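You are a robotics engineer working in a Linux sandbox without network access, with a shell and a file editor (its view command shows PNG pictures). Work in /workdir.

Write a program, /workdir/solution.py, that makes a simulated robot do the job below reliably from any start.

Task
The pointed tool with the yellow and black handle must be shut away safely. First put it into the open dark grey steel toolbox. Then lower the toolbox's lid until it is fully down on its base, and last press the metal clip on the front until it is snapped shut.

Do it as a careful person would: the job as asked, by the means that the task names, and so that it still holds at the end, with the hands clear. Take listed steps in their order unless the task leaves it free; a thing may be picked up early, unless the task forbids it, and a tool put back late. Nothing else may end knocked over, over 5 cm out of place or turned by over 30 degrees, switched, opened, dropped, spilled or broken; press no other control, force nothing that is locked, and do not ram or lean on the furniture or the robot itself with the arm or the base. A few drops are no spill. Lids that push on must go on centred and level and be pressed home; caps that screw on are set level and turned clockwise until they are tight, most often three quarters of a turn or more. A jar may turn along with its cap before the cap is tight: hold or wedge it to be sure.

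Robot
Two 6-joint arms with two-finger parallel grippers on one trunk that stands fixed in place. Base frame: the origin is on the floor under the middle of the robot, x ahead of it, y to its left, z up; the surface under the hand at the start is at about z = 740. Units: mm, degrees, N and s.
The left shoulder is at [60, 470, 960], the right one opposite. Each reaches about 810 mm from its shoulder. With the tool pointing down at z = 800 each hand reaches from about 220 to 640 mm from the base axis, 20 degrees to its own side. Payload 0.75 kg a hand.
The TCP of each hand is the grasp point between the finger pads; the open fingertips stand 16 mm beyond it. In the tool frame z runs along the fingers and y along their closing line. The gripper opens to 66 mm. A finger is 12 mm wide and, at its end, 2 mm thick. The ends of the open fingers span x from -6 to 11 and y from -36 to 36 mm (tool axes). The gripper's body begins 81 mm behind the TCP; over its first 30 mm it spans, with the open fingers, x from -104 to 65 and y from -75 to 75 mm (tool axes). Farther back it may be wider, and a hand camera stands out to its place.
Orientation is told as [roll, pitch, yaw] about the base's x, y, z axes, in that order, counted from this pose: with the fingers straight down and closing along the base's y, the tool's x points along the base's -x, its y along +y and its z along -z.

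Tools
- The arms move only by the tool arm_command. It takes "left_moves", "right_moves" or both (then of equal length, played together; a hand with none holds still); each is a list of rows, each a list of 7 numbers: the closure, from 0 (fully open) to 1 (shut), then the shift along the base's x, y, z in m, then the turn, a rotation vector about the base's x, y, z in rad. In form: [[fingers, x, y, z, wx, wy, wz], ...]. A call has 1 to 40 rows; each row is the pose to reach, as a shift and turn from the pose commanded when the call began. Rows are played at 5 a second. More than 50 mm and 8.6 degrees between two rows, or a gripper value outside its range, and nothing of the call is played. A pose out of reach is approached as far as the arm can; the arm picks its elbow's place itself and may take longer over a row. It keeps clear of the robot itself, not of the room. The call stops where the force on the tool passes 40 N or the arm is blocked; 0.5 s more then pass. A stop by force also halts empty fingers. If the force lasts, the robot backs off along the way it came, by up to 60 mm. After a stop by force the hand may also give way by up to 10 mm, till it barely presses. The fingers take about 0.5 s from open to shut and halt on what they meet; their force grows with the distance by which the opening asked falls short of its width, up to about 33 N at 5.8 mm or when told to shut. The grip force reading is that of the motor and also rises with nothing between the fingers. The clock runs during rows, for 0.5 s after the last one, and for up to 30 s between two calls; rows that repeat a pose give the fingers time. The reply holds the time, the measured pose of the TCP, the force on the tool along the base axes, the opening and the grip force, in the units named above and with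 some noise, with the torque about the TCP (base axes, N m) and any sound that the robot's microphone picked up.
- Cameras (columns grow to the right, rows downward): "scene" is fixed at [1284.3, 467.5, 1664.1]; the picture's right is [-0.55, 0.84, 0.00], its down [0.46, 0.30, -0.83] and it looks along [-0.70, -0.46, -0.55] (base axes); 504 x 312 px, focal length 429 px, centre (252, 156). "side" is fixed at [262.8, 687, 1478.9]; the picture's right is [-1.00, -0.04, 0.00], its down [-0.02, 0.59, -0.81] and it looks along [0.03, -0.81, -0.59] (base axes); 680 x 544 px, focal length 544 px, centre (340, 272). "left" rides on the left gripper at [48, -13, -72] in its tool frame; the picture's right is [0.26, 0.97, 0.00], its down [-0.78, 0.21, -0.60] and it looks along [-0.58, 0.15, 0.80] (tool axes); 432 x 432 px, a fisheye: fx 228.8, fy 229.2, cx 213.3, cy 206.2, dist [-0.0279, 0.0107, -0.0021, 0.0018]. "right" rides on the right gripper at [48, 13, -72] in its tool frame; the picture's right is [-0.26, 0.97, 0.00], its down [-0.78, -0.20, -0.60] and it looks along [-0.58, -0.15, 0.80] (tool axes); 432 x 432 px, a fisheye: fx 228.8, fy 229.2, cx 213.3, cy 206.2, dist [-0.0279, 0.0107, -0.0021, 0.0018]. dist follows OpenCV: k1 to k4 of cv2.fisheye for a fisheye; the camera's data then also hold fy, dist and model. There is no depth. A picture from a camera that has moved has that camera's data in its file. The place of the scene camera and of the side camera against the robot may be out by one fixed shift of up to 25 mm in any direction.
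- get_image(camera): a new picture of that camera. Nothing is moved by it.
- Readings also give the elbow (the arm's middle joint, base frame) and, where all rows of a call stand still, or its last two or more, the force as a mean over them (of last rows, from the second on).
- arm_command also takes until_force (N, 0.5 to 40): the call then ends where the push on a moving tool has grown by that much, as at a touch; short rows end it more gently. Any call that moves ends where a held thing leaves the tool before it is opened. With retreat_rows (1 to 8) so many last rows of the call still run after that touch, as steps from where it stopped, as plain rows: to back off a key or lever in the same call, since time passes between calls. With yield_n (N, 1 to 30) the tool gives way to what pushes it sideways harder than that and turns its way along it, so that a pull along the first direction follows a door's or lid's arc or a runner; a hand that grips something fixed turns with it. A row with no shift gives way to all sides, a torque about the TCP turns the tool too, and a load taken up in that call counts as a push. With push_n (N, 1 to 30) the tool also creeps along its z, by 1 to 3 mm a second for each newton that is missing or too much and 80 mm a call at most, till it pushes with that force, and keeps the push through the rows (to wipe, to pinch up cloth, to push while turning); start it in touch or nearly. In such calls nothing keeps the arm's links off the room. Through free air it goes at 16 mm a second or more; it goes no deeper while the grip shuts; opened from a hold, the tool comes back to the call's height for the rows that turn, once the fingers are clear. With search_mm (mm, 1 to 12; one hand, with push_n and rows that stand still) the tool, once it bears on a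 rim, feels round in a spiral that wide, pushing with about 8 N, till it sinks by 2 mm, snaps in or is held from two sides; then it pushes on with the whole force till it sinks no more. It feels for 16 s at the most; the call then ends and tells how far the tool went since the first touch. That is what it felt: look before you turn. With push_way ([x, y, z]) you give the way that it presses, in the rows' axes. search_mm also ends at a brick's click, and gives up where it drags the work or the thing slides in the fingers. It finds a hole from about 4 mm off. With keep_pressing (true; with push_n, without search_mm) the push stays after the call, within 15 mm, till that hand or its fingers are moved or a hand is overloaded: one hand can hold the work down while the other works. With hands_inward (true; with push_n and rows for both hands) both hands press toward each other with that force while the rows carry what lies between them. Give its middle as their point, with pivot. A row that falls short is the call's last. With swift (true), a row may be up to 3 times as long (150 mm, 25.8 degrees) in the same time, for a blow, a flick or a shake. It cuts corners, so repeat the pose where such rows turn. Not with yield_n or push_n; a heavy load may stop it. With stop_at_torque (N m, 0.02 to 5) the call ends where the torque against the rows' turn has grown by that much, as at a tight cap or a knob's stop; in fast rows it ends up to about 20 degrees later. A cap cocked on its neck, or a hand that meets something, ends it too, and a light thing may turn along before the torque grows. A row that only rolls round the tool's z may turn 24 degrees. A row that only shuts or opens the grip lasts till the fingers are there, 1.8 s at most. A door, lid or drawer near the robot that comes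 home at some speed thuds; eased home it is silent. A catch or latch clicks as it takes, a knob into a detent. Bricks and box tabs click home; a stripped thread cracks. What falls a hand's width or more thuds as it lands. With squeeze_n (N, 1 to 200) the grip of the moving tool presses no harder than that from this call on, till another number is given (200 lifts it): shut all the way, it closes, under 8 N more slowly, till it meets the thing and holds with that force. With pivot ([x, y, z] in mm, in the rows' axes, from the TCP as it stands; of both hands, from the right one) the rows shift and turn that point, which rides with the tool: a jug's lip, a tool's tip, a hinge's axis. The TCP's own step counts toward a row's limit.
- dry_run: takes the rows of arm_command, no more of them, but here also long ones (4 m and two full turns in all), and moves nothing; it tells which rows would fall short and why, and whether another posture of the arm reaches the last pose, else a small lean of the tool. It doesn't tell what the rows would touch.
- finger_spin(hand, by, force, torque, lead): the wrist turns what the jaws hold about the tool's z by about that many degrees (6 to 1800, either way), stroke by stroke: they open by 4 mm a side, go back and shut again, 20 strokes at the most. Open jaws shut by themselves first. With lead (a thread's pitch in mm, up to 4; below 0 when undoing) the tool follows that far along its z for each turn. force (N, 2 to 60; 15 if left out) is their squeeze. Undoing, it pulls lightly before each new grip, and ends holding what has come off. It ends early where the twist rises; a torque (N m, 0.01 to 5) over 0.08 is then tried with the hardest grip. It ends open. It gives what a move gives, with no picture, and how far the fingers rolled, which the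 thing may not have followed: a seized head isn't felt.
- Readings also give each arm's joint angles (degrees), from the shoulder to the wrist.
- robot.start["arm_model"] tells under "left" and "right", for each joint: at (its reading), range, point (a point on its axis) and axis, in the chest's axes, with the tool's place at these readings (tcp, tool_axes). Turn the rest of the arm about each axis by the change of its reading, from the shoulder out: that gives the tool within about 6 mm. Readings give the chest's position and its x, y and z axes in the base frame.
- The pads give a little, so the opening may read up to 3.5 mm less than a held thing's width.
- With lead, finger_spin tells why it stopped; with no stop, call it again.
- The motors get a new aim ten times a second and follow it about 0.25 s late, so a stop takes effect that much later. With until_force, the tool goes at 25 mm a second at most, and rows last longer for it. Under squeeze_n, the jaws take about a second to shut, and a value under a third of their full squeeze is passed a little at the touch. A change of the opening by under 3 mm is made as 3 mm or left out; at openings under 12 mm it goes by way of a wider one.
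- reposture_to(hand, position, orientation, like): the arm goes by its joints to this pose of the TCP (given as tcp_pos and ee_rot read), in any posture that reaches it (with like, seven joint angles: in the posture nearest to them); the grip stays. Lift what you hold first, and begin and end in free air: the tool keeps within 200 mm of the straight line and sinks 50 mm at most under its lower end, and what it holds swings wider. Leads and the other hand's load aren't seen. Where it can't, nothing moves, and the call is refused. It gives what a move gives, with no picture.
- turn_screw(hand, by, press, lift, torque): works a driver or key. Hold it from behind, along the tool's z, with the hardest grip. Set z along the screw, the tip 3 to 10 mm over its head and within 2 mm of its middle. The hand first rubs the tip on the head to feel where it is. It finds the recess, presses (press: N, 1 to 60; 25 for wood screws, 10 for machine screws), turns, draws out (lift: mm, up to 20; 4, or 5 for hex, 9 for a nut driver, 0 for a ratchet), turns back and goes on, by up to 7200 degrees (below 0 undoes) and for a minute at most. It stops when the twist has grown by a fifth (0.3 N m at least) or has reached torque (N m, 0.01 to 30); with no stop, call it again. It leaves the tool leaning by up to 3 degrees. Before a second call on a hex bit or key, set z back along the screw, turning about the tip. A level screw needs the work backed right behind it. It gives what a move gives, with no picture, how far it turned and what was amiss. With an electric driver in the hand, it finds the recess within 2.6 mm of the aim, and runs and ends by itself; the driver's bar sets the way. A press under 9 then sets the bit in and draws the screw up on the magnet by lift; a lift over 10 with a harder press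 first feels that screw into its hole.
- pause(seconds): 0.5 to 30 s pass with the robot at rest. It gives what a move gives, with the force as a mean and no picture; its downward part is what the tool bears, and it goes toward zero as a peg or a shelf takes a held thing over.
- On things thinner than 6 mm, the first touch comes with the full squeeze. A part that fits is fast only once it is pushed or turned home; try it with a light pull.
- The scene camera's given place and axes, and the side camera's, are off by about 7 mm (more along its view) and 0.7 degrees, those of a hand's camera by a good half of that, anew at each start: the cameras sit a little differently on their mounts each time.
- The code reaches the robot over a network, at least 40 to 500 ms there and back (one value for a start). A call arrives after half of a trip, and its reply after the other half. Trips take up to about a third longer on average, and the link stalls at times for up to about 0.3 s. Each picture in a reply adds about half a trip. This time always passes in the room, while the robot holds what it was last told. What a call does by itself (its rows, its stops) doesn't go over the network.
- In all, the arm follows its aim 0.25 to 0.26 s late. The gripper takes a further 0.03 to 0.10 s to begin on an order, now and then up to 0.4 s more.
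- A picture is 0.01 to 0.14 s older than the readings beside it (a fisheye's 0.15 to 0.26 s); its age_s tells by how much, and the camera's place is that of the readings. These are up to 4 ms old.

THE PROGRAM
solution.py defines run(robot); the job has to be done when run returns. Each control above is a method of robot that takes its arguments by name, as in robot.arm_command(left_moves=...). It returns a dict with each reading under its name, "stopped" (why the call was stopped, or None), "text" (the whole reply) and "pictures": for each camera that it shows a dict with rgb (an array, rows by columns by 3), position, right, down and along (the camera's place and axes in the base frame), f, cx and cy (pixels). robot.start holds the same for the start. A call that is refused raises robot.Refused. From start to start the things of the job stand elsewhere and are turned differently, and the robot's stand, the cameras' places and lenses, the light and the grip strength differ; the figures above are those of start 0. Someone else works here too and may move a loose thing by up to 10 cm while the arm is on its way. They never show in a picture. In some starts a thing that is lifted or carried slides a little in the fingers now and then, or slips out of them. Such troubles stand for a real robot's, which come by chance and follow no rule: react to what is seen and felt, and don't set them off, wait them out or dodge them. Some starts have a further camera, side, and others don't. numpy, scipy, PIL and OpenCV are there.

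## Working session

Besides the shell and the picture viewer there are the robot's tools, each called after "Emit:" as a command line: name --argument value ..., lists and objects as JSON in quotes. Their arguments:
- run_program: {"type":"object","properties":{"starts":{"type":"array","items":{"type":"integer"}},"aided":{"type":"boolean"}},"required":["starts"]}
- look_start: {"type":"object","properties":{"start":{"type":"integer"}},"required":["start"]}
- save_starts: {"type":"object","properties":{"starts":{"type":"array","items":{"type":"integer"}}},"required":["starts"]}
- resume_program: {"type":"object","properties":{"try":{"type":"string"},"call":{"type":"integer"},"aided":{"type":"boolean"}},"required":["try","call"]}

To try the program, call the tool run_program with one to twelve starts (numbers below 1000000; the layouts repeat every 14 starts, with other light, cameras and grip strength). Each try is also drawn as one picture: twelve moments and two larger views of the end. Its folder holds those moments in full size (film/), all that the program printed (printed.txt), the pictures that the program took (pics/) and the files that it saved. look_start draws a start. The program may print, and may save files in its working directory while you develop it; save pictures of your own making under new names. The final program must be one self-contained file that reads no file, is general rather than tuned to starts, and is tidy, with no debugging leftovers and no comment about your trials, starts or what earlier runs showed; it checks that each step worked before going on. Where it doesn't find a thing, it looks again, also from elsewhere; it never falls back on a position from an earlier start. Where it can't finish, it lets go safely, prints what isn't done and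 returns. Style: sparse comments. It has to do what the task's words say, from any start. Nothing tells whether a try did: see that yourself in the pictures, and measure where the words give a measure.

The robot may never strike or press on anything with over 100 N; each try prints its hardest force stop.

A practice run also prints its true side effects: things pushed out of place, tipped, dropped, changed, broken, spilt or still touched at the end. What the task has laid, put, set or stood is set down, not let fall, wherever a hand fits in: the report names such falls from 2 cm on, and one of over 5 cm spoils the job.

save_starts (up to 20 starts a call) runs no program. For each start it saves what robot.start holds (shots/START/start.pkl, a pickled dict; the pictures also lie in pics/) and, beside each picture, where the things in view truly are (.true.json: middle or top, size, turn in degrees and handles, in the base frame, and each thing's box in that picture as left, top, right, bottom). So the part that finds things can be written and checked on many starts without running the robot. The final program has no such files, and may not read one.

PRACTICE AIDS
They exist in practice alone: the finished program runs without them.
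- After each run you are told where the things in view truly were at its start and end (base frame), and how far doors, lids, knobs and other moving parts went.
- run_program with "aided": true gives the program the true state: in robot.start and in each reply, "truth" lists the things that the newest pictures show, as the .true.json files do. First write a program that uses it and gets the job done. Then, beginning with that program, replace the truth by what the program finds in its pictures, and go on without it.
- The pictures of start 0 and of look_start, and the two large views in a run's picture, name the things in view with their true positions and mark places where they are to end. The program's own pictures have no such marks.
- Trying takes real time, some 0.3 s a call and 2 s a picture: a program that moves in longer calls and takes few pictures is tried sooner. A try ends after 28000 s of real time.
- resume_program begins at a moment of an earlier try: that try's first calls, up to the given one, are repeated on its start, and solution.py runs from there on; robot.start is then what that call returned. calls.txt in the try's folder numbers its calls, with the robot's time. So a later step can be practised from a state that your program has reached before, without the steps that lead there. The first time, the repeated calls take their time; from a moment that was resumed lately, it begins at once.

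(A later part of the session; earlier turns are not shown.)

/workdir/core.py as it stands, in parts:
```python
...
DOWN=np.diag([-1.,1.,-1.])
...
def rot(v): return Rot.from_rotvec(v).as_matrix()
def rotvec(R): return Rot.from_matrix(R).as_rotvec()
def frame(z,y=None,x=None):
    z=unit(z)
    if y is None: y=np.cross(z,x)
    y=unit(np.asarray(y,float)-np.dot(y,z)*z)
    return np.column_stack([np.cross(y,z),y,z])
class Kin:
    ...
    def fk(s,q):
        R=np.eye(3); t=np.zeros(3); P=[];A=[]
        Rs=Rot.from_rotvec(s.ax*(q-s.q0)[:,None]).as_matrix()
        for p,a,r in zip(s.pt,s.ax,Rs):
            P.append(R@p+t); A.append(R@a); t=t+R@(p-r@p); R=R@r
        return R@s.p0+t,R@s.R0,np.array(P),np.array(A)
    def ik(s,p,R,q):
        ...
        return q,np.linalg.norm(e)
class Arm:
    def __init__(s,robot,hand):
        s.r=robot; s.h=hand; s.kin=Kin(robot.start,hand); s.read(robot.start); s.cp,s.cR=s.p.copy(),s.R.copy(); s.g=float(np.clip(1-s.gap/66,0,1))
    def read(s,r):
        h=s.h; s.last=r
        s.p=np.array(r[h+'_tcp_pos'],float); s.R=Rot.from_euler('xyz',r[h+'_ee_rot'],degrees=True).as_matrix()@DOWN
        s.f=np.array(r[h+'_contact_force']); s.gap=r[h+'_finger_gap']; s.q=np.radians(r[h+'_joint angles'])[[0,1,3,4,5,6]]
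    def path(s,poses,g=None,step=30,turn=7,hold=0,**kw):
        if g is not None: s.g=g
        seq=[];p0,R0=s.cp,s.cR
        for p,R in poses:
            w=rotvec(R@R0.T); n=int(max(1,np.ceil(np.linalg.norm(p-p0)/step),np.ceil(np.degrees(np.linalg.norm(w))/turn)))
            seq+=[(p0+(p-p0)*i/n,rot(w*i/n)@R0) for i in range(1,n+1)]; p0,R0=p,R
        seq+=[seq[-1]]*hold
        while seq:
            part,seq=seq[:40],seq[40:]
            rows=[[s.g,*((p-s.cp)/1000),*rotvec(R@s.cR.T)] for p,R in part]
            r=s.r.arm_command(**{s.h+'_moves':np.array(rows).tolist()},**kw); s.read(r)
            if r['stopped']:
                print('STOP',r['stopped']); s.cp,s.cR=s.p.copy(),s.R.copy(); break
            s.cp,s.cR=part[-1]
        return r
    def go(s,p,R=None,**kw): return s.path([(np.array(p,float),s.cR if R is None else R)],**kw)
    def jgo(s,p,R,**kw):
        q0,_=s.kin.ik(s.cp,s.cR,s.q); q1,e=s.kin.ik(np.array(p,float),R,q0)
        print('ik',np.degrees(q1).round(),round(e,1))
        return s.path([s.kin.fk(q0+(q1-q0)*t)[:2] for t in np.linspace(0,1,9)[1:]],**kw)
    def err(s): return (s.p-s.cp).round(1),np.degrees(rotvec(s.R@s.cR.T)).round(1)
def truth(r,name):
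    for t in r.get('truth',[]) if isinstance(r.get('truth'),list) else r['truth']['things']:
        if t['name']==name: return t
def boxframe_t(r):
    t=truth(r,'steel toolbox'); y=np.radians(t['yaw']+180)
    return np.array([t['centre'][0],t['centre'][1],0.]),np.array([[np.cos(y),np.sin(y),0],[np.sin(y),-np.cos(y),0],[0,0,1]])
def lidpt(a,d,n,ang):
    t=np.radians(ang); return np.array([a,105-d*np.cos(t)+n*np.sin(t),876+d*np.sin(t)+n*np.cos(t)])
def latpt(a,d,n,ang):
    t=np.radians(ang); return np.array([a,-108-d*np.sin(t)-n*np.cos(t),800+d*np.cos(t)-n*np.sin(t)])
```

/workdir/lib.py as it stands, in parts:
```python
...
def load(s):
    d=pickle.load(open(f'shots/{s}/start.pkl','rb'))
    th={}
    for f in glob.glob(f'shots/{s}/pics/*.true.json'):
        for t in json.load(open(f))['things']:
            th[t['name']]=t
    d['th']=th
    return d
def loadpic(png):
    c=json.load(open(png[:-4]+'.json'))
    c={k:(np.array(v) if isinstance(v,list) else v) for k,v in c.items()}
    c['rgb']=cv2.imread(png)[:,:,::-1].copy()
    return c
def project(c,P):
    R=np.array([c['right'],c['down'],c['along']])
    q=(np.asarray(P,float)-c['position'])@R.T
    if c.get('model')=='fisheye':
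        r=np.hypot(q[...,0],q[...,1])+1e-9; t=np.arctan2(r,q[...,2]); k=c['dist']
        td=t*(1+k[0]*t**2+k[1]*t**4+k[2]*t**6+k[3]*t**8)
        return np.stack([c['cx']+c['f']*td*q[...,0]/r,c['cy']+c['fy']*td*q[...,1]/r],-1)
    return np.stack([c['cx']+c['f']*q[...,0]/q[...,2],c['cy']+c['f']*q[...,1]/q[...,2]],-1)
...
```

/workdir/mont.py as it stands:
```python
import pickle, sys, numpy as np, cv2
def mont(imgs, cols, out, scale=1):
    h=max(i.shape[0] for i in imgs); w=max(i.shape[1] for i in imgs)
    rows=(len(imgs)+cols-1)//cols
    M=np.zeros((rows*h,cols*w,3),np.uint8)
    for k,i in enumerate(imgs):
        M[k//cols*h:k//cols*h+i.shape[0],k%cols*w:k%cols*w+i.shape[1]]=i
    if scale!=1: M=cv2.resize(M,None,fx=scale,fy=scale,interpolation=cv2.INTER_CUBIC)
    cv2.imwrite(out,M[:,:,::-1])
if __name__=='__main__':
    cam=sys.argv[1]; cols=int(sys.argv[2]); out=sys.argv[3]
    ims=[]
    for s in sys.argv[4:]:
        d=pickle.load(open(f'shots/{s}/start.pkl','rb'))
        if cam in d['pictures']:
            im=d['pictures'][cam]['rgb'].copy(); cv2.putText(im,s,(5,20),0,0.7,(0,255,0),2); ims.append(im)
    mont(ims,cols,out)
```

```bash
cd /workdir; python3 - <<'E'
s=open('core.py').read()
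i=s.index('class Arm:'); j=s.index('def truth')
s=s[:i]+'''class Arm:
    def __init__(s,robot,hand):
        s.r=robot; s.h=hand; s.kin=Kin(robot.start,hand); s.read(robot.start); s.g=float(np.clip(1-s.gap/66,0,1))
    def read(s,r):
        h=s.h; s.last=r
        s.p=np.array(r[h+'_tcp_pos'],float); s.R=Rot.from_euler('xyz',r[h+'_ee_rot'],degrees=True).as_matrix()@DOWN
        s.f=np.array(r[h+'_contact_force']); s.gap=r[h+'_finger_gap']; s.q=np.radians(r[h+'_joint angles'])[[0,1,3,4,5,6]]
    def path(s,poses,g=None,step=30,turn=7,hold=0,base=None,**kw):
        if g is not None: s.g=g
        seq=[];p0,R0=cp,cR=base or (s.p,s.R)
        for p,R in poses:
            w=rotvec(R@R0.T); n=int(max(1,np.ceil(np.linalg.norm(p-p0)/step),np.ceil(np.degrees(np.linalg.norm(w))/turn)))
            seq+=[(p0+(p-p0)*i/n,rot(w*i/n)@R0) for i in range(1,n+1)]; p0,R0=p,R
        seq+=[seq[-1]]*hold; s.aim=seq[-1]
        while seq:
            part,seq=seq[:40],seq[40:]
            rows=[[s.g,*((p-cp)/1000),*rotvec(R@cR.T)] for p,R in part]
            r=s.r.arm_command(**{s.h+'_moves':np.array(rows).tolist()},**kw); s.read(r)
            if r['stopped']:
                print('STOP',r['stopped'][:100]); break
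            cp,cR=part[-1]
        return r
    def go(s,p,R=None,**kw): return s.path([(np.array(p,float),s.R if R is None else R)],**kw)
    def settle(s,tol=3,n=3):
        p,R=s.aim
        for _ in range(n):
            if np.linalg.norm(s.p-p)<tol and np.linalg.norm(rotvec(R@s.R.T))<.03: break
            s.go(p,R,step=12)
    def jgo(s,p,R,**kw):
        q0=s.q; q1,e=s.kin.ik(np.array(p,float),R,q0)
        print('ik',np.degrees(q1).round(),round(e,1))
        return s.path([s.kin.fk(q0+(q1-q0)*t)[:2] for t in np.linspace(0,1,9)[1:]],**kw)
    def err(s): return (s.p-s.aim[0]).round(1),np.degrees(rotvec(s.R@s.aim[1].T)).round(1)
'''+s[j:]
open('core.py','w').write(s)
E
cat > e3.py <<'E'
def lidpose(O,B,ang,ag,lam,beta=0,d=194,n=24):
    t=np.radians(ang+beta); l=np.radians(lam)
    z=np.array([np.sin(l),np.cos(l)*np.cos(t),-np.cos(l)*np.sin(t)])
    y=np.array([0,np.sin(t),np.cos(t)])
    R=frame(z@B,y=y@B)
    if R[:,0]@B[0]>0: R=frame(z@B,y=-y@B)
    return lidpt(ag,d,n,ang)@B+O,R
def run(robot):
    R=Arm(robot,'right'); L=Arm(robot,'left')
    O,B=boxframe_t(robot.start); W=lambda v:np.array(v,float)@B+O; V=lambda v:np.array(v,float)@B
    def st(tag,cam='scene'):
        snd=[l[:70] for l in R.last['text'].split('\n') if not l.startswith(('left','right','chest','time','stops so','stopped'))]
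        r=robot.get_image(camera=cam); g=lambda n,k:(truth(r,n) or {}).get(k)
        print(tag,'err',(B@R.err()[0]).round(),'F',(B@R.f).round(),'lid',g('steel toolbox lid','now'),'latch',g('toolbox latch','now'),g('steel toolbox','centre'),snd)
    L.jgo([330,330,1100],DOWN)
    for l0 in range(25,70,5):
        p,Rr=lidpose(O,B,105,-195,l0,d=240)
        if np.linalg.norm(p-200*Rr[:,2]-[60,-470,960])<550: break
    print('lean',l0)
    lam=lambda a:np.interp(a,[0,45,105],[0,5,l0])
    P=lambda a,**k:lidpose(O,B,a,-195,lam(a),**k)
    p,Rr=P(105,d=245,n=15)
    R.jgo(p+V([0,-90,20]),Rr); R.go(p,Rr); R.settle(); st('above','right')
    R.go(*P(105),step=10); R.settle(); st('in','right')
    for a0,a1 in [(105,60),(60,20),(20,6),(6,3)]:
        R.path([P(a) for a in np.linspace(a0,a1,int((a0-a1)/2.5)+2)[1:]]); st(a1)
    R.go(*P(2,d=250),step=4); st('out','right')
    def ori(pitch):
        t=np.radians(pitch); return frame(V([0,np.cos(t),-np.sin(t)]),x=V([0,-1,-1]))
    def tip(a,d=80,n=14):
        Rl=ori(np.interp(a,[0,70],[45,65])); return W(latpt(-66,d,n,a))-16*Rl[:,2],Rl
    R.go(R.p+[0,0,60]); R.jgo(W([-66,-225,900]),ori(65)); st('front','right')
    R.go(W([-66,-225,815]),ori(65),g=.85,step=15); R.settle(); st('low','right');R.go(*tip(80),step=10); st('under','right')
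    for a0,a1 in [(80,60),(60,40),(40,20),(20,10),(10,0)]:
        R.path([tip(a) for a in np.linspace(a0,a1,int((a0-a1)/4)+2)[1:]]); st(a1)
    for n in range(5):
        R.go(R.p+V([0,5,0]),step=3); R.aim=tip(0); st(n)
    R.go(*tip(0,n=90),g=0); st('back','right')
E
cat core.py e3.py > solution.py
```

```text
(no output)
```

Emit:
run_program --starts '[10,4]' --aided true

```text
start 10: the program ran to its end; ended at 60 s after 50 calls; force stops 0; side effects: none; picture: runs/006_start10/film.png
truly, at the start (base frame, mm): punch-down tool middle [471.0, 273.0, 752.0], turned 159.0 degrees; steel toolbox middle [533.0, -40.0, 807.0], turned -125.0 degrees; steel toolbox lid middle [663.0, -131.0, 970.0], turned to 105.0 degrees (shut 0.0, open 105.0); toolbox latch middle [369.0, -5.0, 809.0], turned to 70.0 degrees (shut 0.0, open 70.0); wire nut middle [404.0, -162.0, 755.0], turned -119.0 degrees; wire nut middle [423.0, -134.0, 755.0], turned -124.0 degrees; screwdriver middle [440.0, -44.0, 756.0], turned -126.0 degrees; pull grip box middle [476.0, -92.0, 764.0], turned -127.0 degrees
truly, at the end (base frame, mm): punch-down tool middle [471.0, 273.0, 752.0], turned 159.0 degrees; steel toolbox middle [540.0, -50.0, 807.0], turned -122.0 degrees; steel toolbox lid middle [540.0, -50.0, 904.0], turned to -0.0 degrees (shut 0.0, open 105.0); toolbox latch middle [407.0, -44.0, 846.0], turned to 0.0 degrees (shut 0.0, open 70.0); pull grip box middle [486.0, -105.0, 764.0], turned -125.0 degrees; wall plate middle [563.0, -41.0, 747.0], turned -120.0 degrees; outlet box middle [595.0, 36.0, 778.0], turned -122.0 degrees; cable tie roll middle [623.0, 103.0, 753.0], turned -123.0 degrees
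truly, parts that move: steel toolbox lid turns from 0 (shut) to 105 (open) degrees: 105 at the start, -0 to 105 on the way, -0 at the end; toolbox latch turns from 0 (shut) to 70 (open) degrees: 70 at the start, -0 to 70 on the way, 0 at the end; cell tester test button slides from 0 (shut) to 3 (open) mm: -0 at the start, -0 to -0 on the way, -0 at the end; insert press power switch turns from -24 (shut) to 24 (open) degrees: -24 at the start, -24 to -24 on the way, -24 at the end
ik [ 27. -10.  94.   0.  97.  27.] 0.2
lean 45
ik [ 12.   7.  80.  41.  69. -44.] 0.2
above err [-1. -0. -0.] F [-10. -15.  -6.] lid 105.0 latch 70.0 [533.0, -40.0, 807.0] []
in err [-1.  3. -5.] F [ 7. 17.  0.] lid 104.7 latch 70.0 [533.0, -40.0, 807.0] []
60 err [  6. -14.  12.] F [10.  2.  4.] lid 67.3 latch 70.0 [533.0, -40.0, 807.0] []
20 err [-4. -2.  2.] F [ 2. -1.  2.] lid 19.6 latch 70.0 [533.0, -40.0, 807.0] []
6 err [-3.  1. -3.] F [-13.   4.   0.] lid 4.7 latch 70.0 [533.0, -40.0, 807.0] []
3 err [-2.  2.  3.] F [-18.   5.   6.] lid 3.6 latch 70.0 [533.0, -40.0, 807.0] []
out err [ 5. -0.  2.] F [-13.   8.   6.] lid -0.0 latch 70.0 [532.0, -40.0, 807.0] ['heard: thud']
ik [ 72.  56.  33. -24.  98. 105.] 0.0
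front err [-1. -3. 12.] F [-29.   9.  -3.] lid -0.0 latch 70.0 [532.0, -40.0, 807.0] []
low err [ 0.  0. -1.] F [ 6. -2.  5.] lid -0.0 latch 70.0 [532.0, -40.0, 807.0] []
under err [ -6.  -9. -20.] F [ 30. -15.  -4.] lid -0.0 latch 70.0 [532.0, -40.0, 807.0] []
60 err [ 0. 13. -2.] F [-4.  1. -5.] lid -0.0 latch 35.1 [532.0, -40.0, 807.0] []
40 err [ 1.  2. -5.] F [-1.  0. -7.] lid -0.0 latch 30.9 [532.0, -40.0, 807.0] []
20 err [ 2. -4. -1.] F [15. -5. -6.] lid -0.0 latch 16.6 [532.0, -40.0, 807.0] []
10 err [ 1. -1.  2.] F [ 33. -10.  -3.] lid -0.0 latch 6.0 [532.0, -40.0, 807.0] []
0 err [-1. -8. -0.] F [ 22. -10.  -6.] lid -0.0 latch 2.1 [532.0, -40.0, 807.0] []
0 err [-1. -8. -1.] F [ 31. -14.  -4.] lid -0.0 latch 2.1 [532.0, -40.0, 807.0] []
1 err [-0. -8. -1.] F [ 30. -18.  -4.] lid -0.0 latch 1.9 [532.0, -40.0, 807.0] []
2 err [-1. -7. -2.] F [ 29. -19.  -4.] lid -0.0 latch 1.7 [532.0, -40.0, 807.0] []
3 err [-1. -7. -2.] F [ 29. -21.  -3.] lid -0.0 latch 1.6 [532.0, -40.0, 807.0] []
4 err [-1. 10. -1.] F [ 30. -16.  -3.] lid -0.0 latch -0.0 [540.0, -50.0, 807.0] ['heard: click']
back err [-1. 20. 22.] F [-29.   9.  -2.] lid -0.0 latch 0.0 [540.0, -50.0, 807.0] []

start 4: the program ran to its end; ended at 70 s after 49 calls; force stops 1, the hardest at 40 N; side effects: none; picture: runs/006_start4/film.png
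truly, at the start (base frame, mm): punch-down tool middle [408.0, 221.0, 752.0], turned 153.0 degrees; steel toolbox middle [457.0, -105.0, 807.0], turned -97.0 degrees; steel toolbox lid middle [615.0, -124.0, 970.0], turned to 105.0 degrees (shut 0.0, open 105.0); toolbox latch middle [296.0, -152.0, 809.0], turned to 70.0 degrees (shut 0.0, open 70.0); wire nut middle [401.0, -274.0, 755.0], turned -90.0 degrees; wire nut middle [405.0, -240.0, 755.0], turned -96.0 degrees; pull grip box middle [432.0, -178.0, 764.0], turned -99.0 degrees; screwdriver middle [377.0, -153.0, 756.0], turned -98.0 degrees; outlet box middle [469.0, -3.0, 778.0], turned -97.0 degrees; cable tie roll middle [465.0, 70.0, 753.0], turned -98.0 degrees; wall plate middle [474.0, -87.0, 747.0], turned -94.0 degrees
truly, at the end (base frame, mm): punch-down tool middle [408.0, 221.0, 752.0], turned 153.0 degrees; steel toolbox middle [469.0, -104.0, 807.0], turned -96.0 degrees; steel toolbox lid middle [469.0, -104.0, 904.0], turned to -0.0 degrees (shut 0.0, open 105.0); toolbox latch middle [347.0, -157.0, 846.0], turned to 0.0 degrees (shut 0.0, open 70.0); screwdriver middle [390.0, -153.0, 756.0], turned -97.0 degrees; pull grip box middle [445.0, -177.0, 764.0], turned -98.0 degrees; wire nut middle [419.0, -239.0, 755.0], turned -94.0 degrees; wire nut middle [416.0, -274.0, 755.0], turned -89.0 degrees; wall plate middle [485.0, -85.0, 747.0], turned -93.0 degrees; outlet box middle [479.0, -2.0, 778.0], turned -96.0 degrees; cable tie roll middle [473.0, 71.0, 753.0], turned -97.0 degrees; white test lead middle [551.0, 374.0, 743.0]; keystone jack middle [566.0, -420.0, 755.0], turned -98.0 degrees
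truly, parts that move: steel toolbox lid turns from 0 (shut) to 105 (open) degrees: 105 at the start, -0 to 105 on the way, -0 at the end; toolbox latch turns from 0 (shut) to 70 (open) degrees: 70 at the start, -0 to 70 on the way, 0 at the end; cell tester test button slides from 0 (shut) to 3 (open) mm: -0 at the start, -0 to -0 on the way, -0 at the end
ik [ 27. -10.  94.   0.  97.  27.] 0.0
lean 65
ik [ -3.  22.  70.  66.  92. -76.] 0.1
above err [ 0. -1.  6.] F [ 0. 26.  5.] lid 105.0 latch 70.0 [457.0, -105.0, 807.0] []
in err [ 1. -1.  1.] F [ 0. 31.  4.] lid 105.0 latch 70.0 [457.0, -105.0, 807.0] []
60 err [ 1. -3. 14.] F [ 5. 13.  4.] lid 69.4 latch 70.0 [457.0, -105.0, 807.0] []
20 err [ 1. -4.  9.] F [2. 1. 4.] lid 16.2 latch 70.0 [457.0, -105.0, 807.0] []
6 err [ 5. -2.  5.] F [  0. -13.  15.] lid 2.4 latch 70.0 [458.0, -105.0, 807.0] []
STOP stopped in row 2 (right hand): the force on the tool passed its limit at 40 N (the readings are from
3 err [ 5. -2. 16.] F [  1.   1. -11.] lid 2.6 latch 70.0 [458.0, -105.0, 807.0] []
out err [2. 2. 1.] F [1. 2. 6.] lid -0.0 latch 70.0 [458.0, -105.0, 807.0] ['heard: thud']
ik [ 76.   8. 117. -30.  57. 100.] 0.0
front err [-7. -1.  1.] F [-5. -1.  0.] lid -0.0 latch 70.0 [458.0, -105.0, 807.0] []
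low err [ 0.  0. -0.] F [ 2. -1.  6.] lid -0.0 latch 70.0 [458.0, -105.0, 807.0] []
under err [-4. -2. -4.] F [-10.  -3.   4.] lid -0.0 latch 70.0 [458.0, -105.0, 807.0] []
60 err [ -2.  -0. -12.] F [-2. -1. -9.] lid -0.0 latch 59.8 [458.0, -105.0, 807.0] []
40 err [ 1.  1. -0.] F [-1.  0. -9.] lid -0.0 latch 40.1 [458.0, -105.0, 807.0] []
20 err [ 1. -2.  0.] F [-2. -1. -9.] lid -0.0 latch 23.9 [458.0, -105.0, 807.0] []
10 err [1. 1. 3.] F [-2. -2. -4.] lid -0.0 latch 13.2 [458.0, -105.0, 807.0] []
0 err [3. 1. 9.] F [-0. -2.  4.] lid -0.0 latch 2.4 [458.0, -105.0, 807.0] []
0 err [2. 3. 7.] F [-7. -7.  2.] lid -0.0 latch 2.1 [458.0, -105.0, 807.0] []
1 err [2. 5. 6.] F [-13. -11.   2.] lid -0.0 latch 1.7 [458.0, -105.0, 807.0] []
2 err [2. 8. 6.] F [-13. -16.   4.] lid -0.0 latch -0.0 [458.0, -105.0, 807.0] ['heard: click']
3 err [3. 9. 5.] F [-13. -22.   8.] lid -0.0 latch -0.0 [459.0, -105.0, 807.0] []
4 err [ 2. 18.  5.] F [-15. -18.   4.] lid -0.0 latch -0.0 [467.0, -105.0, 807.0] []
back err [ 2. 14. -0.] F [ 9.  2. -2.] lid -0.0 latch 0.0 [469.0, -104.0, 807.0] []
```

```bash
cd /workdir; mkdir -p src; cat > src/a_geom.py <<'E'
import itertools

import cv2
import numpy as np
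from scipy.optimize import least_squares
from scipy.spatial import ConvexHull
from scipy.spatial.transform import Rotation

TABLE = 740.0
UP = np.array([0.0, 0.0, 1.0])
DOWN = np.diag([-1.0, 1.0, -1.0])
rad = np.radians
norm = np.linalg.norm


class Failed(Exception):
    pass


# ---------------------------------------------------------------- geometry

def unit(v):
    return np.asarray(v, float) / norm(v, axis=-1, keepdims=True)


def rot(v):
    return Rotation.from_rotvec(v).as_matrix()


def rotvec(R):
    return Rotation.from_matrix(R).as_rotvec()


def frame(z, x):
    """Hand orientation with the fingers along z and the camera's side toward x."""
    z = unit(z)
    y = unit(np.cross(z, x))
    return np.column_stack([np.cross(y, z), y, z])


def block(xs, ys, zs):
    return np.array(list(itertools.product(xs, ys, zs)), float)


def faces(corners):
    return np.unique(ConvexHull(corners).equations.round(5), axis=0)


def hidden(points, eye, solids, grow=-1.0):
    """Which points a convex solid hides from the eye."""
    out = np.zeros(len(points), bool)
    for planes in solids:
        a = points @ planes[:, :3].T + planes[:, 3] - grow
        b = planes[:, :3] @ eye + planes[:, 3] - grow
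        t = a / np.where(np.abs(a - b) < 1e-9, 1e-9, a - b)
        enter = np.where(a > 0, np.where(b > 0, 2, t), 0).max(1)
        leave = np.where(b > 0, t, 1).min(1)
        out |= enter < leave
    return out


def hand_parts(gap):
    """Corners of the gripper's convex parts in the tool frame."""
    parts = [block((-32, 26), (-75, 75), (-115, -81)), block((-104, -30), (-28, 28), (-135, -81)),
             block((-35, 35), (-35, 35), (-230, -111))]
    for side in (-1, 1):
        inner = gap / 2
        finger = np.vstack([block((-6, 11), (inner, inner + 2), (16,)),
                            block((-16, 20), (inner, inner + 38), (-48, -81))])
        parts.append(finger * [1, side, 1])
    return parts


# Toolbox frame: origin under its middle, x from the front to the hinge, y to the left, z up.
HALF_X, HALF_Y, RIM, WALL = 105.0, 230.0, 135.0, 4.0
LID_OPEN, LATCH_OPEN = 105.0, 70.0
LID_PROFILE = [(0, 0), (210, 0), (210, 22), (165, 55), (45, 55), (0, 22)]
LATCH_Y, LATCH_HALF = -66.0, 18.0


def on_lid(out, y, up, angle):
    c, s = np.cos(rad(angle)), np.sin(rad(angle))
    return np.array([HALF_X - out * c + up * s, y, RIM + 1 + out * s + up * c])


def on_latch(out, y, front, angle):
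    c, s = np.cos(rad(angle)), np.sin(rad(angle))
    return np.array([-HALF_X - 3 - out * s - front * c, LATCH_Y + y, 60 + out * c - front * s])


def loop(corners):
    return list(zip(corners, list(corners[1:]) + [corners[0]]))


def along_lines(lines, step):
    points, ways = [], []
    for a, b in np.array(lines, float):
        n = max(2, int(norm(b - a) / step))
        points.append(a + (b - a) * ((np.arange(n) + 0.5) / n)[:, None])
        ways.append(np.tile(unit(b - a), (n, 1)))
    return np.vstack(points), np.vstack(ways)


def latch_lines(angle):
    w = LATCH_HALF
    plate = [(on_latch(0, y, 8, angle), on_latch(92, y, 8, angle)) for y in (-w, w)]
    return plate + loop([on_latch(94, y, f, angle) for y, f in ((-w, -3), (w, -3), (w, 19), (-w, 19))])


class Toolbox:
    def __init__(self, origin, yaw, lid=LID_OPEN, latch=LATCH_OPEN):
        self.origin, self.yaw, self.lid, self.latch = np.array(origin, float), yaw, lid, latch
        self.R = rot(UP * yaw)

    def world(self, p):
        return np.asarray(p, float) @ self.R.T + self.origin

    def local(self, p):
        return (np.asarray(p, float) - self.origin) @ self.R

    def solids(self):
        X, Y, Z = (-HALF_X, HALF_X), (-HALF_Y, HALF_Y), (0, RIM)
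        parts = [block(X, Y, (0, WALL))]
        for s in (-1, 1):
            parts.append(block((s * HALF_X, s * (HALF_X - WALL)), Y, Z))
            parts.append(block(X, (s * HALF_Y, s * (HALF_Y - WALL)), Z))
        parts.append([on_lid(out, y, up, self.lid) for out, up in LID_PROFILE for y in Y])
        if self.latch is not None:
            parts.append([on_latch(*p, self.latch) for p in block((0, 94), (-LATCH_HALF, LATCH_HALF), (5, 11))])
        return [faces(np.array(p)) for p in parts]

    def outline(self, eye, step):
        """Points on the edges that show from the eye, and the edges' directions, in the box frame."""
        X, Y = HALF_X, HALF_Y
        plan = np.array([(-X, -Y), (-X, Y), (X, Y), (X, -Y)])
        lines = [((*p, 0), (*p, RIM)) for p in plan]
        lines += loop([(*p, 0) for p in plan]) + loop([(*p, RIM) for p in plan])
        lines += loop([(*(p - np.sign(p) * WALL), WALL) for p in plan])
        ends = [[on_lid(out, y, up, self.lid) for out, up in LID_PROFILE] for y in (-Y, Y)]
        lines += loop(ends[0]) + loop(ends[1]) + list(zip(*ends))[1:]
        small = loop([(-X, y, z) for y, z in ((-126, 26), (-6, 26), (-6, 46), (-126, 46))])
        if self.latch is not None:
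            small += latch_lines(self.latch)
        points, ways = (np.vstack(v) for v in zip(along_lines(lines, step), along_lines(small, step / 2)))
        shown = ~hidden(points, self.local(eye), self.solids())
        return points[shown], ways[shown]
E
cat > src/b_view.py <<'E'


# ---------------------------------------------------------------- pictures

class View:
    """A picture with its camera; for a hand camera also the hand's pose and opening."""
    BINS = 12

    def __init__(self, picture, hand=None):
        self.rgb = np.asarray(picture["rgb"])
        self.eye = np.array(picture["position"], float)
        self.axes = np.array([picture[k] for k in ("right", "down", "along")], float)
        self.f = np.array([picture["f"], picture.get("fy", picture["f"])])
        self.centre = np.array([picture["cx"], picture["cy"]]) - 0.5
        self.bend = picture["dist"] if picture.get("model") == "fisheye" else None
        self.hand = hand
        self.size = np.array(self.rgb.shape[1::-1])
        self._edges = {}

    def _stretch(self, angle):
        return 1 + np.polyval([*self.bend[::-1], 0], angle ** 2)

    def pixels(self, points):
        q = (points - self.eye) @ self.axes.T
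        if self.bend is None:
            return self.centre + self.f * q[..., :2] / np.maximum(q[..., 2:], 1)
        r = norm(q[..., :2], axis=-1, keepdims=True) + 1e-9
        angle = np.arctan2(r, q[..., 2:])
        return self.centre + self.f * q[..., :2] / r * angle * self._stretch(angle)

    def rays(self, pixels):
        xy = (np.asarray(pixels, float) - self.centre) / self.f
        r = norm(xy, axis=-1, keepdims=True) + 1e-9
        angle = np.arctan(r) if self.bend is None else r
        if self.bend is not None:
            for _ in range(6):
                angle = r / self._stretch(angle)
        return np.concatenate([xy / r * np.sin(angle), np.cos(angle)], -1) @ self.axes

    def on_level(self, pixels, z):
        rays = self.rays(pixels)
        return self.eye + rays * (z - self.eye[2]) / np.minimum(rays[..., 2:], -1e-3)

    def sees(self, points):
        px = self.pixels(points)
        ok = ((px > 2) & (px < self.size - 3)).all(-1)
        if self.hand is not None:
            p, R, gap = self.hand
            ok &= norm((px - self.centre) / self.f, axis=-1) < 0.98
            ok &= ~hidden((points - p) @ R, (self.eye - p) @ R, [faces(c) for c in hand_parts(gap)], 3)
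        return ok

    def edges(self, spread=0):
        """Edge strength from 0 to 1 for each direction of the edge's normal."""
        if spread not in self._edges:
            if spread:
                disc = cv2.getStructuringElement(cv2.MORPH_ELLIPSE, (2 * spread + 1,) * 2)
                maps = [cv2.GaussianBlur(cv2.dilate(m, disc), (0, 0), 0.7 * spread) for m in self.edges()]
            else:
                r, g, b = cv2.split(np.log(cv2.GaussianBlur(self.rgb.astype(np.float32), (0, 0), 0.8) + 20))
                tones = cv2.merge([(r + g + b) / 3, r - g, 0.7 * (g - b)])
                gx, gy = (cv2.Sobel(tones, -1, *d, scale=0.125) for d in ((1, 0), (0, 1)))
                angles = np.arange(self.BINS) * np.pi / self.BINS
                slope = [np.sqrt(cv2.GaussianBlur(((gx * np.cos(a) + gy * np.sin(a)) ** 2).sum(2), (0, 0), 0.7))
                         for a in angles]
                maps = []
                for i, across in enumerate(slope):
                    lengthwise = slope[i - self.BINS // 2]
                    maps.append(np.maximum(across - 1.5 * lengthwise, 0) / (across + 0.025))
            self._edges[spread] = np.array(maps, np.float32)
        return self._edges[spread]

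    def trace(self, points, ways):
        """Pixels of edge points, their normals in the picture and the normals' bins."""
        px = self.pixels(points)
        way = self.pixels(points + ways) - px
        angle = np.arctan2(way[..., 0], -way[..., 1])
        bins = np.rint(angle / np.pi * self.BINS).astype(int) % self.BINS
        return px, np.stack([np.cos(angle), np.sin(angle)], -1), bins

    def edge_at(self, px, bins, spread=0):
        at = np.clip(px, 0, self.size - 1.001)
        x, y = at[..., 0].astype(int), at[..., 1].astype(int)
        u, v = at[..., 0] - x, at[..., 1] - y
        m = self.edges(spread)
        value = ((m[bins, y, x] * (1 - u) + m[bins, y, x + 1] * u) * (1 - v)
                 + (m[bins, y + 1, x] * (1 - u) + m[bins, y + 1, x + 1] * u) * v)
        return value * (at == px).all(-1)

    def match(self, points, ways, spread=0):
        px, _, bins = self.trace(points, ways)
        return self.edge_at(px, bins, spread).mean(-1)


# ---------------------------------------------------------------- finding the toolbox

def displaced(points, ways, pivot, move):
    """Turns by move[3:] about the pivot and shifts by move[:3]; move may be a batch."""
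    R = np.swapaxes(rot(move[..., 3:]), -1, -2)
    return (points - pivot) @ R + pivot + move[..., None, :3], ways @ R


def shown_edges(view, box, pivot, move, step):
    back = rot(-move[3:])
    points, ways = box.outline(back @ (view.eye - pivot - move[:3]) + pivot, step)
    points, ways = box.world(points), ways @ box.R.T
    ok = view.sees(displaced(points, ways, pivot, move)[0])
    return points[ok], ways[ok]


def snap(view, points, ways, pivot, move, sigma):
    """Pulls the model's edges onto the picture's."""
    for reach in (6, 4, 3, 2, 2):
        px, normals, bins = view.trace(*displaced(points, ways, pivot, move))
        steps = np.arange(-reach, reach + 0.1, 0.5)
        found = view.edge_at(px[:, None] + normals[:, None] * steps[:, None], bins[:, None])
        weight = found ** 4 * np.exp(-(steps / reach) ** 2)
        near = np.abs(steps - steps[weight.argmax(1)][:, None]) <= 1.5
        offset = (weight * near) @ steps / ((weight * near).sum(1) + 1e-9)
        trust = (found * near).max(1) ** 2
        nudged = view.pixels(displaced(points, ways, pivot, move + 0.01 * np.diag(sigma))[0])
        J = (((nudged - px) * normals).sum(-1) / 0.01).T
        change = np.zeros(6)
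        for _ in range(5):
            w = trust / (1 + ((offset - J @ change) / (0.3 * reach)) ** 2) ** 2 / 2
            change = np.linalg.solve(J.T * w @ J + np.eye(6), J.T * w @ offset - move / sigma)
        move = move + change * sigma
    return move


def fit_box(view, box, pivot, sigma, samples):
    """The displacement, within about sigma, that lays the box model on the picture, and its score."""
    random = np.random.default_rng(0)
    points, ways = shown_edges(view, box, pivot, np.zeros(6), 20)
    if len(points) < 25:
        return np.zeros(6), 0.0
    moves = np.zeros((1, 6))
    if samples:
        for spread, width, keep in ((6, 1.0, 100), (4, 0.3, 60), (2, 0.15, 40)):
            moves = moves[np.arange(samples) % len(moves)] + random.normal(size=(samples, 6)) * sigma * width
            score = view.match(*displaced(points, ways, pivot, moves), spread) - 0.002 * ((moves / sigma) ** 2).sum(1)
            moves = moves[np.argsort(-score)[:keep]]
        moves = moves[:36:3]
    points, ways = shown_edges(view, box, pivot, moves[0], 10)
    moves = np.array([snap(view, points, ways, pivot, m, sigma) for m in moves])
    score = view.match(*displaced(points, ways, pivot, moves)) - 0.002 * ((moves / sigma) ** 2).sum(1)
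    move = moves[score.argmax()]
    points, ways = shown_edges(view, box, pivot, move, 6)
    move = snap(view, points, ways, pivot, move, sigma)
    return move, view.match(*displaced(points, ways, pivot, move))


def search_box(view):
    """The open toolbox anywhere ahead of the robot, from a fixed camera."""
    places = block(np.arange(300, 720, 12), np.arange(-400, 330, 12), (TABLE,))
    guesses = []
    for yaw in rad(np.arange(-75, 76, 4)):
        box = Toolbox(places.mean(0), yaw)
        points, ways = box.outline(view.eye, 30)
        score = view.match(places[:, None] + points @ box.R.T, ways @ box.R.T, 2)
        guesses.append((score.max(), places[score.argmax()], yaw))
    found = []
    for _, place, yaw in sorted(guesses, key=lambda g: -g[0])[:6]:
        pivot = place + UP * RIM
        move, score = fit_box(view, Toolbox(place, yaw), pivot, np.r_[20, 20, 15, rad([0.8, 0.8, 3])], 300)
        found.append((score, Toolbox(place + move[:3], yaw + move[5])))
    return max(found, key=lambda f: f[0])


def refit_box(view, box, doubt):
    """The box as it lies against this hand's readings, the hand's angular error, and the score."""
    move, score = fit_box(view, box, view.hand[0], np.r_[[doubt] * 3, rad([3.5] * 3)], 2500)
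    tilt = rot(-move[3:])
    return Toolbox(box.origin + tilt @ move[:3], box.yaw, box.lid, box.latch), tilt, score
E
cat > dev.py <<'E'
import glob,pickle,json,os,time,sys
from mont import mont
for _f in sorted(glob.glob('/workdir/src/*.py')): exec(compile(open(_f).read(),_f,'exec'))
np.set_printoptions(suppress=True,linewidth=200,precision=1)
from lib import load,loadpic
def true_box(th,**k):
    t=th['steel toolbox']; return Toolbox([*t['centre'][:2],740],rad(t['yaw']+90),**k)
def handof(d,h): return (np.array(d[h+'_tcp_pos']),Rotation.from_euler('xyz',d[h+'_ee_rot'],degrees=True).as_matrix()@DOWN,d[h+'_finger_gap'])
def canvas(view,k=2): return (255*(cv2.resize(view.rgb,None,fx=k,fy=k,interpolation=cv2.INTER_CUBIC)/255.)**.7).astype(np.uint8)
def dots(im,view,P,k=2,col=(0,255,0),r=1):
    U=(view.pixels(P)+.5)*k-.5
    for u in U:
        if abs(u).max()<5000: cv2.circle(im,tuple(int(round(x)) for x in u),r,col,-1)
    return U
E
cat > t4.py <<'E'
from dev import *
for s in range(20):
    d=load(s); tb=true_box(d['th']); out=[]
    for c in ('scene','side'):
        if c not in d['pictures']: continue
        t=time.time(); sc,b=search_box(View(d['pictures'][c]))
        out.append(f"{c} {sc:.2f} {b.origin-tb.origin} {np.degrees(b.yaw-tb.yaw):.1f} {time.time()-t:.1f}s")
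    print(s,' | '.join(out))
E
python3 t4.py
```

```text
0 scene 0.40 [16.2 -0.8 -2.4] 0.1 3.3s | side 0.46 [ 11.  -17.8   4.1] 0.5 4.7s
1 scene 0.47 [  3.2 -10.2  -0.1] 0.9 3.2s | side 0.43 [ -3.5 -23.5  -4.4] 0.1 3.7s
2 scene 0.47 [-29.7 -18.2  22. ] 0.1 3.5s | side 0.44 [ -1.3 -13.8   4.1] 1.0 4.2s
3 scene 0.44 [17.5 -2.5 -6.4] 0.5 3.7s | side 0.45 [18.5  0.1  9.1] -0.4 4.1s
4 scene 0.44 [ -5.1  16.4 -10.3] 0.2 3.7s | side 0.41 [ 5.7  8.2 -0.3] 0.1 3.6s
5 scene 0.46 [ 0.  -9.3  5.6] 0.4 3.3s | side 0.44 [ 5.4 -5.9  4.7] 0.2 3.9s
6 scene 0.42 [ 2.   3.7 -3.2] 0.3 3.5s | side 0.43 [-2.6  4.9 -7.2] -0.6 4.1s
7 scene 0.36 [5.8 4.8 1.9] -0.5 3.2s | side 0.46 [ 1.6 11.1 -1.7] -0.0 3.8s
8 scene 0.45 [ 4.7 -5.9 -0.2] -0.2 3.3s | side 0.46 [ -1.  -16.3   9.2] 0.1 4.0s
9 scene 0.33 [-3.  15.8 -7.5] 0.0 3.2s | side 0.47 [10.9 11.9  2. ] 0.8 4.3s
10 scene 0.40 [  0.9 -13.2  -2.3] 0.6 3.6s | side 0.48 [5.9 7.4 6.9] -0.0 4.3s
11 scene 0.42 [ 5.3 18.   1.8] 0.3 3.6s | side 0.49 [-2.4  3.3 -5.3] 0.3 4.0s
12 scene 0.50 [ 8.9 -8.1  3.5] -0.2 3.2s | side 0.44 [10.9 -3.9  0. ] 0.2 4.0s
13 scene 0.49 [-19.2   8.    3.6] -0.9 3.3s | side 0.46 [-10.5  -7.  -16.3] 0.4 3.7s
14 scene 0.43 [ 22.1 -10.4   1.7] -0.4 3.3s | side 0.52 [-2.9 -4.9  2.5] 0.3 3.8s
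15 scene 0.42 [-9.8 17.3 -1.8] -1.1 3.1s | side 0.33 [-12.3  -7.2  -2.8] -0.2 3.4s
16 scene 0.40 [ -7.8 -11.6   1.6] 0.2 3.2s | side 0.44 [-18.   -6.3   7. ] 0.4 3.4s
17 scene 0.40 [ -2.6 -11.4  14.6] 0.4 3.0s | side 0.38 [ -9.6 -13.2  -4.2] 0.5 3.4s
18 scene 0.46 [-4.7 -3.   3.4] 0.4 3.5s | side 0.42 [-5.9 -8.7  2.6] 0.3 3.6s
19 scene 0.40 [ -4.8 -14.9 -11.8] 0.4 3.4s | side 0.50 [-14.7   2.8   1.2] -0.2 3.9s
```

```bash
cd /workdir; cat >> dev.py <<'E'
def runview(png,gap=66):
    p=loadpic(png); hand=None
    if p.get('model')=='fisheye':
        s=1 if 'right' in os.path.basename(png) else -1
        A=np.array([p['right'],p['down'],p['along']])
        T=np.array([[-.26*s,.966,0],[-.78,-.205*s,-.595],[-.575,-.154*s,.804]])
        R=Rotation.from_matrix(A.T@T).as_matrix(); hand=(p['position']-R@[48,13*s,-72],R,gap)
    return View(p,hand)
def overlay(view,box,pivot,move,k=2,step=5,crop=True):
    im=canvas(view,k); P,Wy=shown_edges(view,box,pivot,move,step)
    U=dots(im,view,displaced(P,Wy,pivot,move)[0],k,r=1)
    if view.hand is not None:
        for c in hand_parts(view.hand[2])[3:]: dots(im,view,c@view.hand[1].T+view.hand[0],k,(255,0,255),3)
    elif crop:
        lo=np.maximum(U.min(0)-30,0).astype(int); hi=(U.max(0)+30).astype(int); im=im[lo[1]:hi[1],lo[0]:hi[0]]
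    return im
E
cat > t5.py <<'E'
from dev import *
ims=[]
for s in (4,13):
    d=load(s); tb=true_box(d['th']); v=View(d['pictures']['side']); pv=tb.origin+UP*100
    m,sc=fit_box(v,tb,pv,np.r_[20,20,15,rad([1,1,1])],500); ims.append(overlay(v,tb,pv,m,2.2 if s==4 else 3))
tb=true_box(load(0)['th'])
for f,lid,gap in [('runs/004_start0/pics/000_right.png',105,66),('runs/004_start0/pics/005_right.png',105,66),('runs/004_start0/pics/026_right.png',0,10),('runs/003_start1/pics/018_left.png',105,21)]:
    v=runview(f,gap); tb.lid=lid
    m,sc=fit_box(v,tb,v.hand[0],np.r_[8,8,8,rad([3.5]*3)],2500); print(f,m[:3],np.degrees(m[3:]),sc); ims.append(overlay(v,tb,v.hand[0],m,1.7))
mont(ims,3,'v/a.png',.85)
E
python3 t5.py
```

```text
runs/004_start0/pics/000_right.png [ 3.3  4.4 -2.8] [ 2.1  1.3 -0.7] 0.5958587176119415
runs/004_start0/pics/005_right.png [-0.7 -7.2  7.4] [ 0.5 -0.7 -0.5] 0.4472775360151713
runs/004_start0/pics/026_right.png [ -1.3   1.5 -11.5] [ 1.5  0.9 -0.1] 0.5243988341564391
runs/003_start1/pics/018_left.png [-0.9  5.  -0.2] [ 1.3  1.4 -0.2] 0.37268068498519374
```

View /workdir/v/a.png

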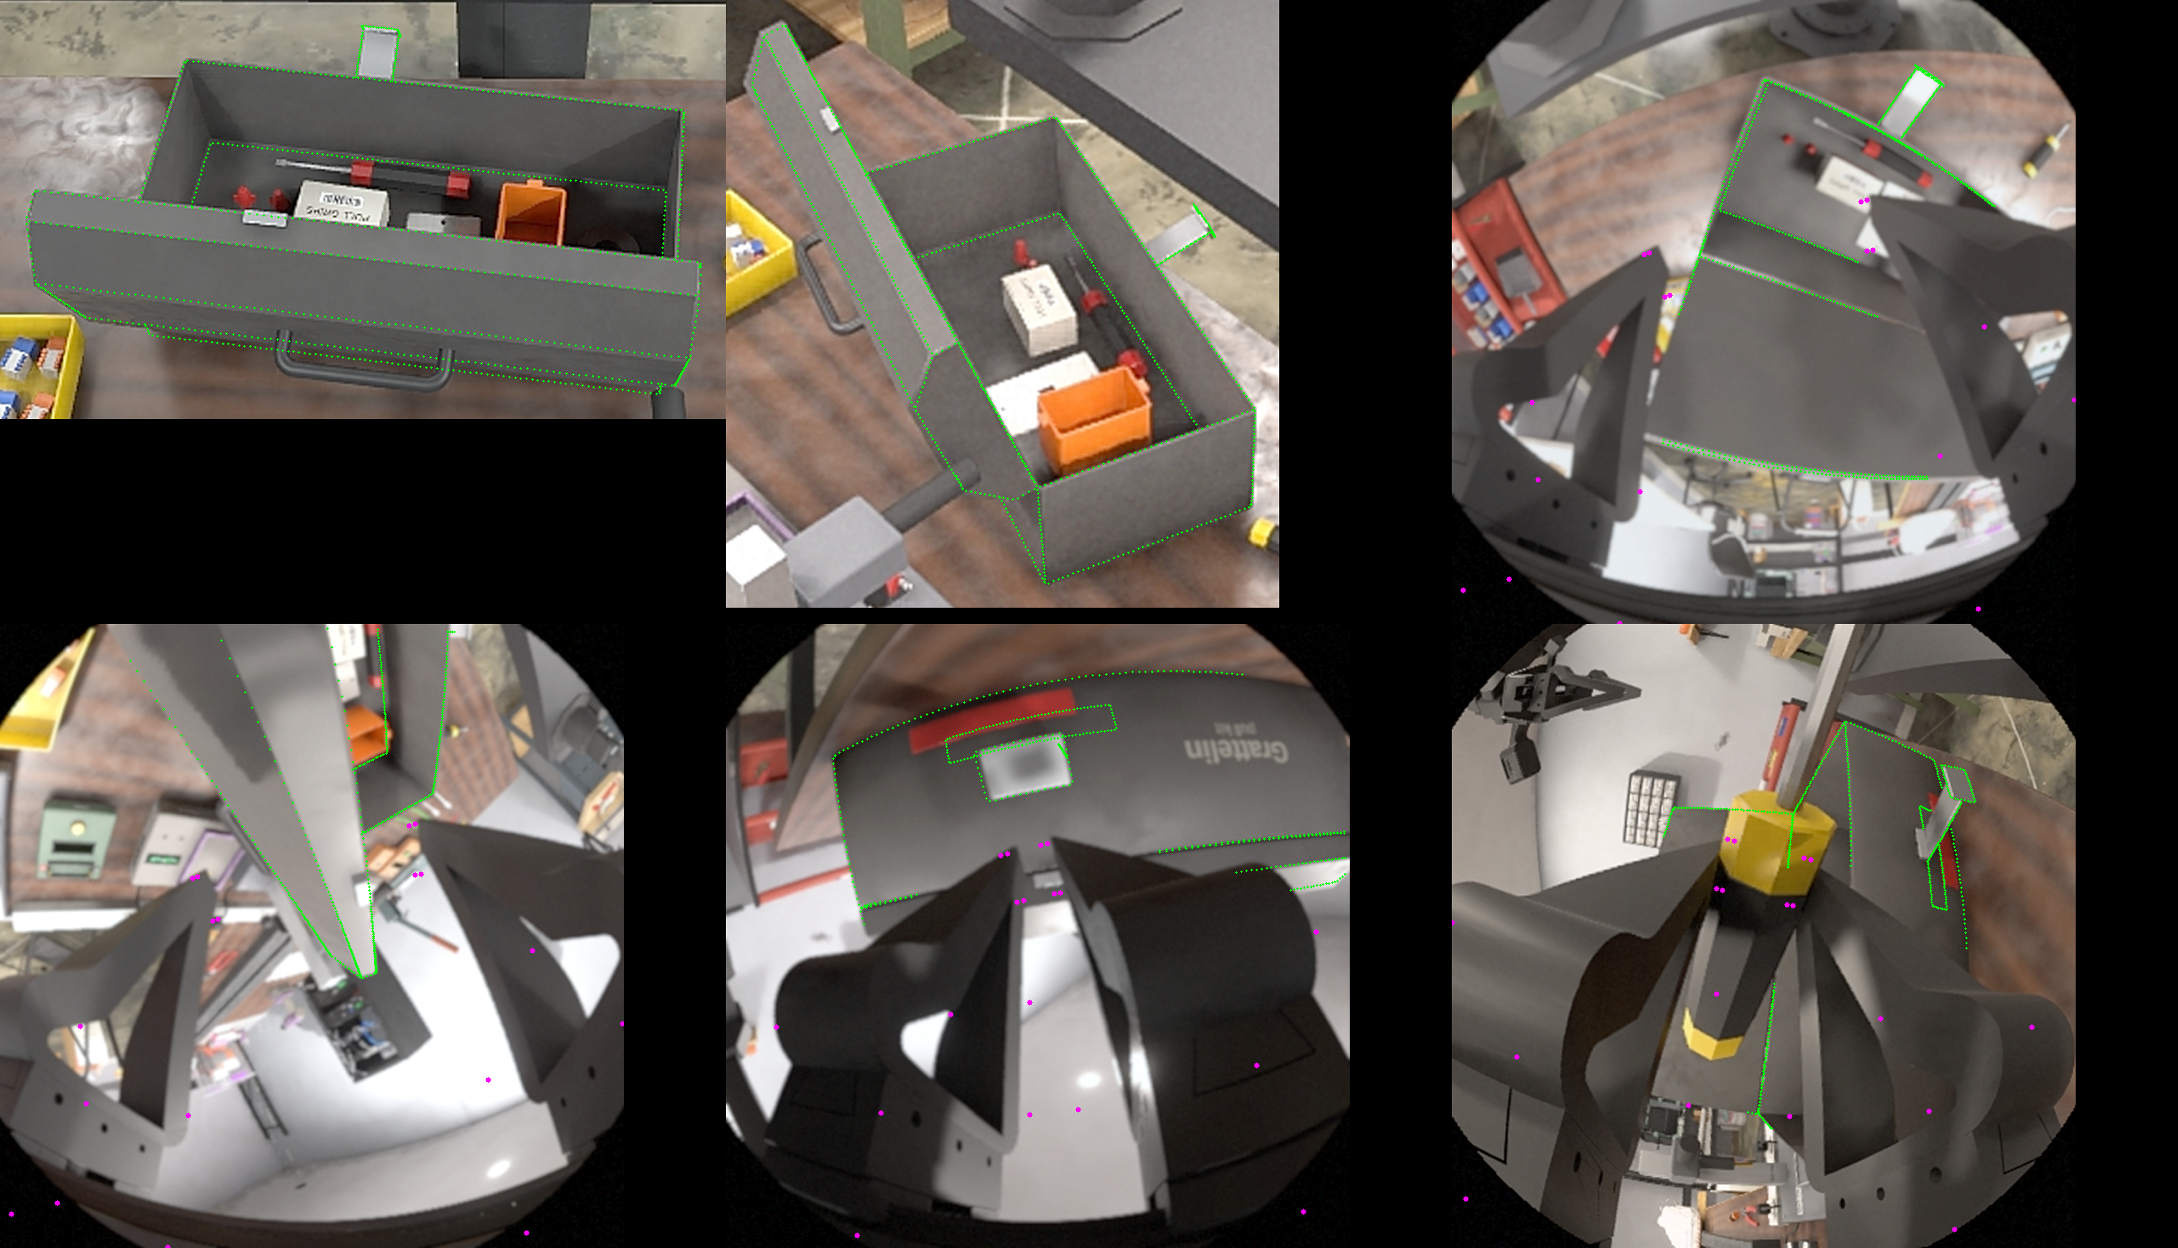

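```bash
cd /workdir; cat > t6.py <<'E'
from dev import *
tb=true_box(load(0)['th'],lid=0)
for f,cs in [('runs/004_start0/pics/026_right.png',[(127,73),(240,45),(242,62),(129,89)]),('runs/004_start0/pics/030_right.png',[(117,81),(250,47),(253,66),(119,99)])]:
    v=runview(f,10); m,sc=fit_box(v,tb,v.hand[0],np.r_[8,8,8,rad([3.5]*3)],2500)
    back=rot(-m[3:]); eye=tb.local(back@(v.eye-v.hand[0]-m[:3])+v.hand[0]); r=v.rays(cs)@back.T@tb.R
    print(eye+r*((-105-eye[0])/r[:,:1]))
ims=[]
for s in range(12):
    d=load(s)
    for h in ('left','right'):
        v=View(d['pictures'][h],handof(d,h)); im=canvas(v,1.5)
        for c in hand_parts(v.hand[2])[3:]: dots(im,v,c[:4]@v.hand[1].T+v.hand[0],1.5,(255,0,255),2)
        ims.append(im[170:360,140:500])
mont(ims,4,'v/a.png',1)
E
python3 t6.py
```

```text
[[-105.  -152.9    8.1]
 [-105.   -28.9    9.8]
 [-105.   -31.2   30.1]
 [-105.  -153.2   28.3]]
[[-105.  -153.6    4.9]
 [-105.   -26.7    4.3]
 [-105.   -28.4   24.1]
 [-105.  -153.7   24.5]]
```

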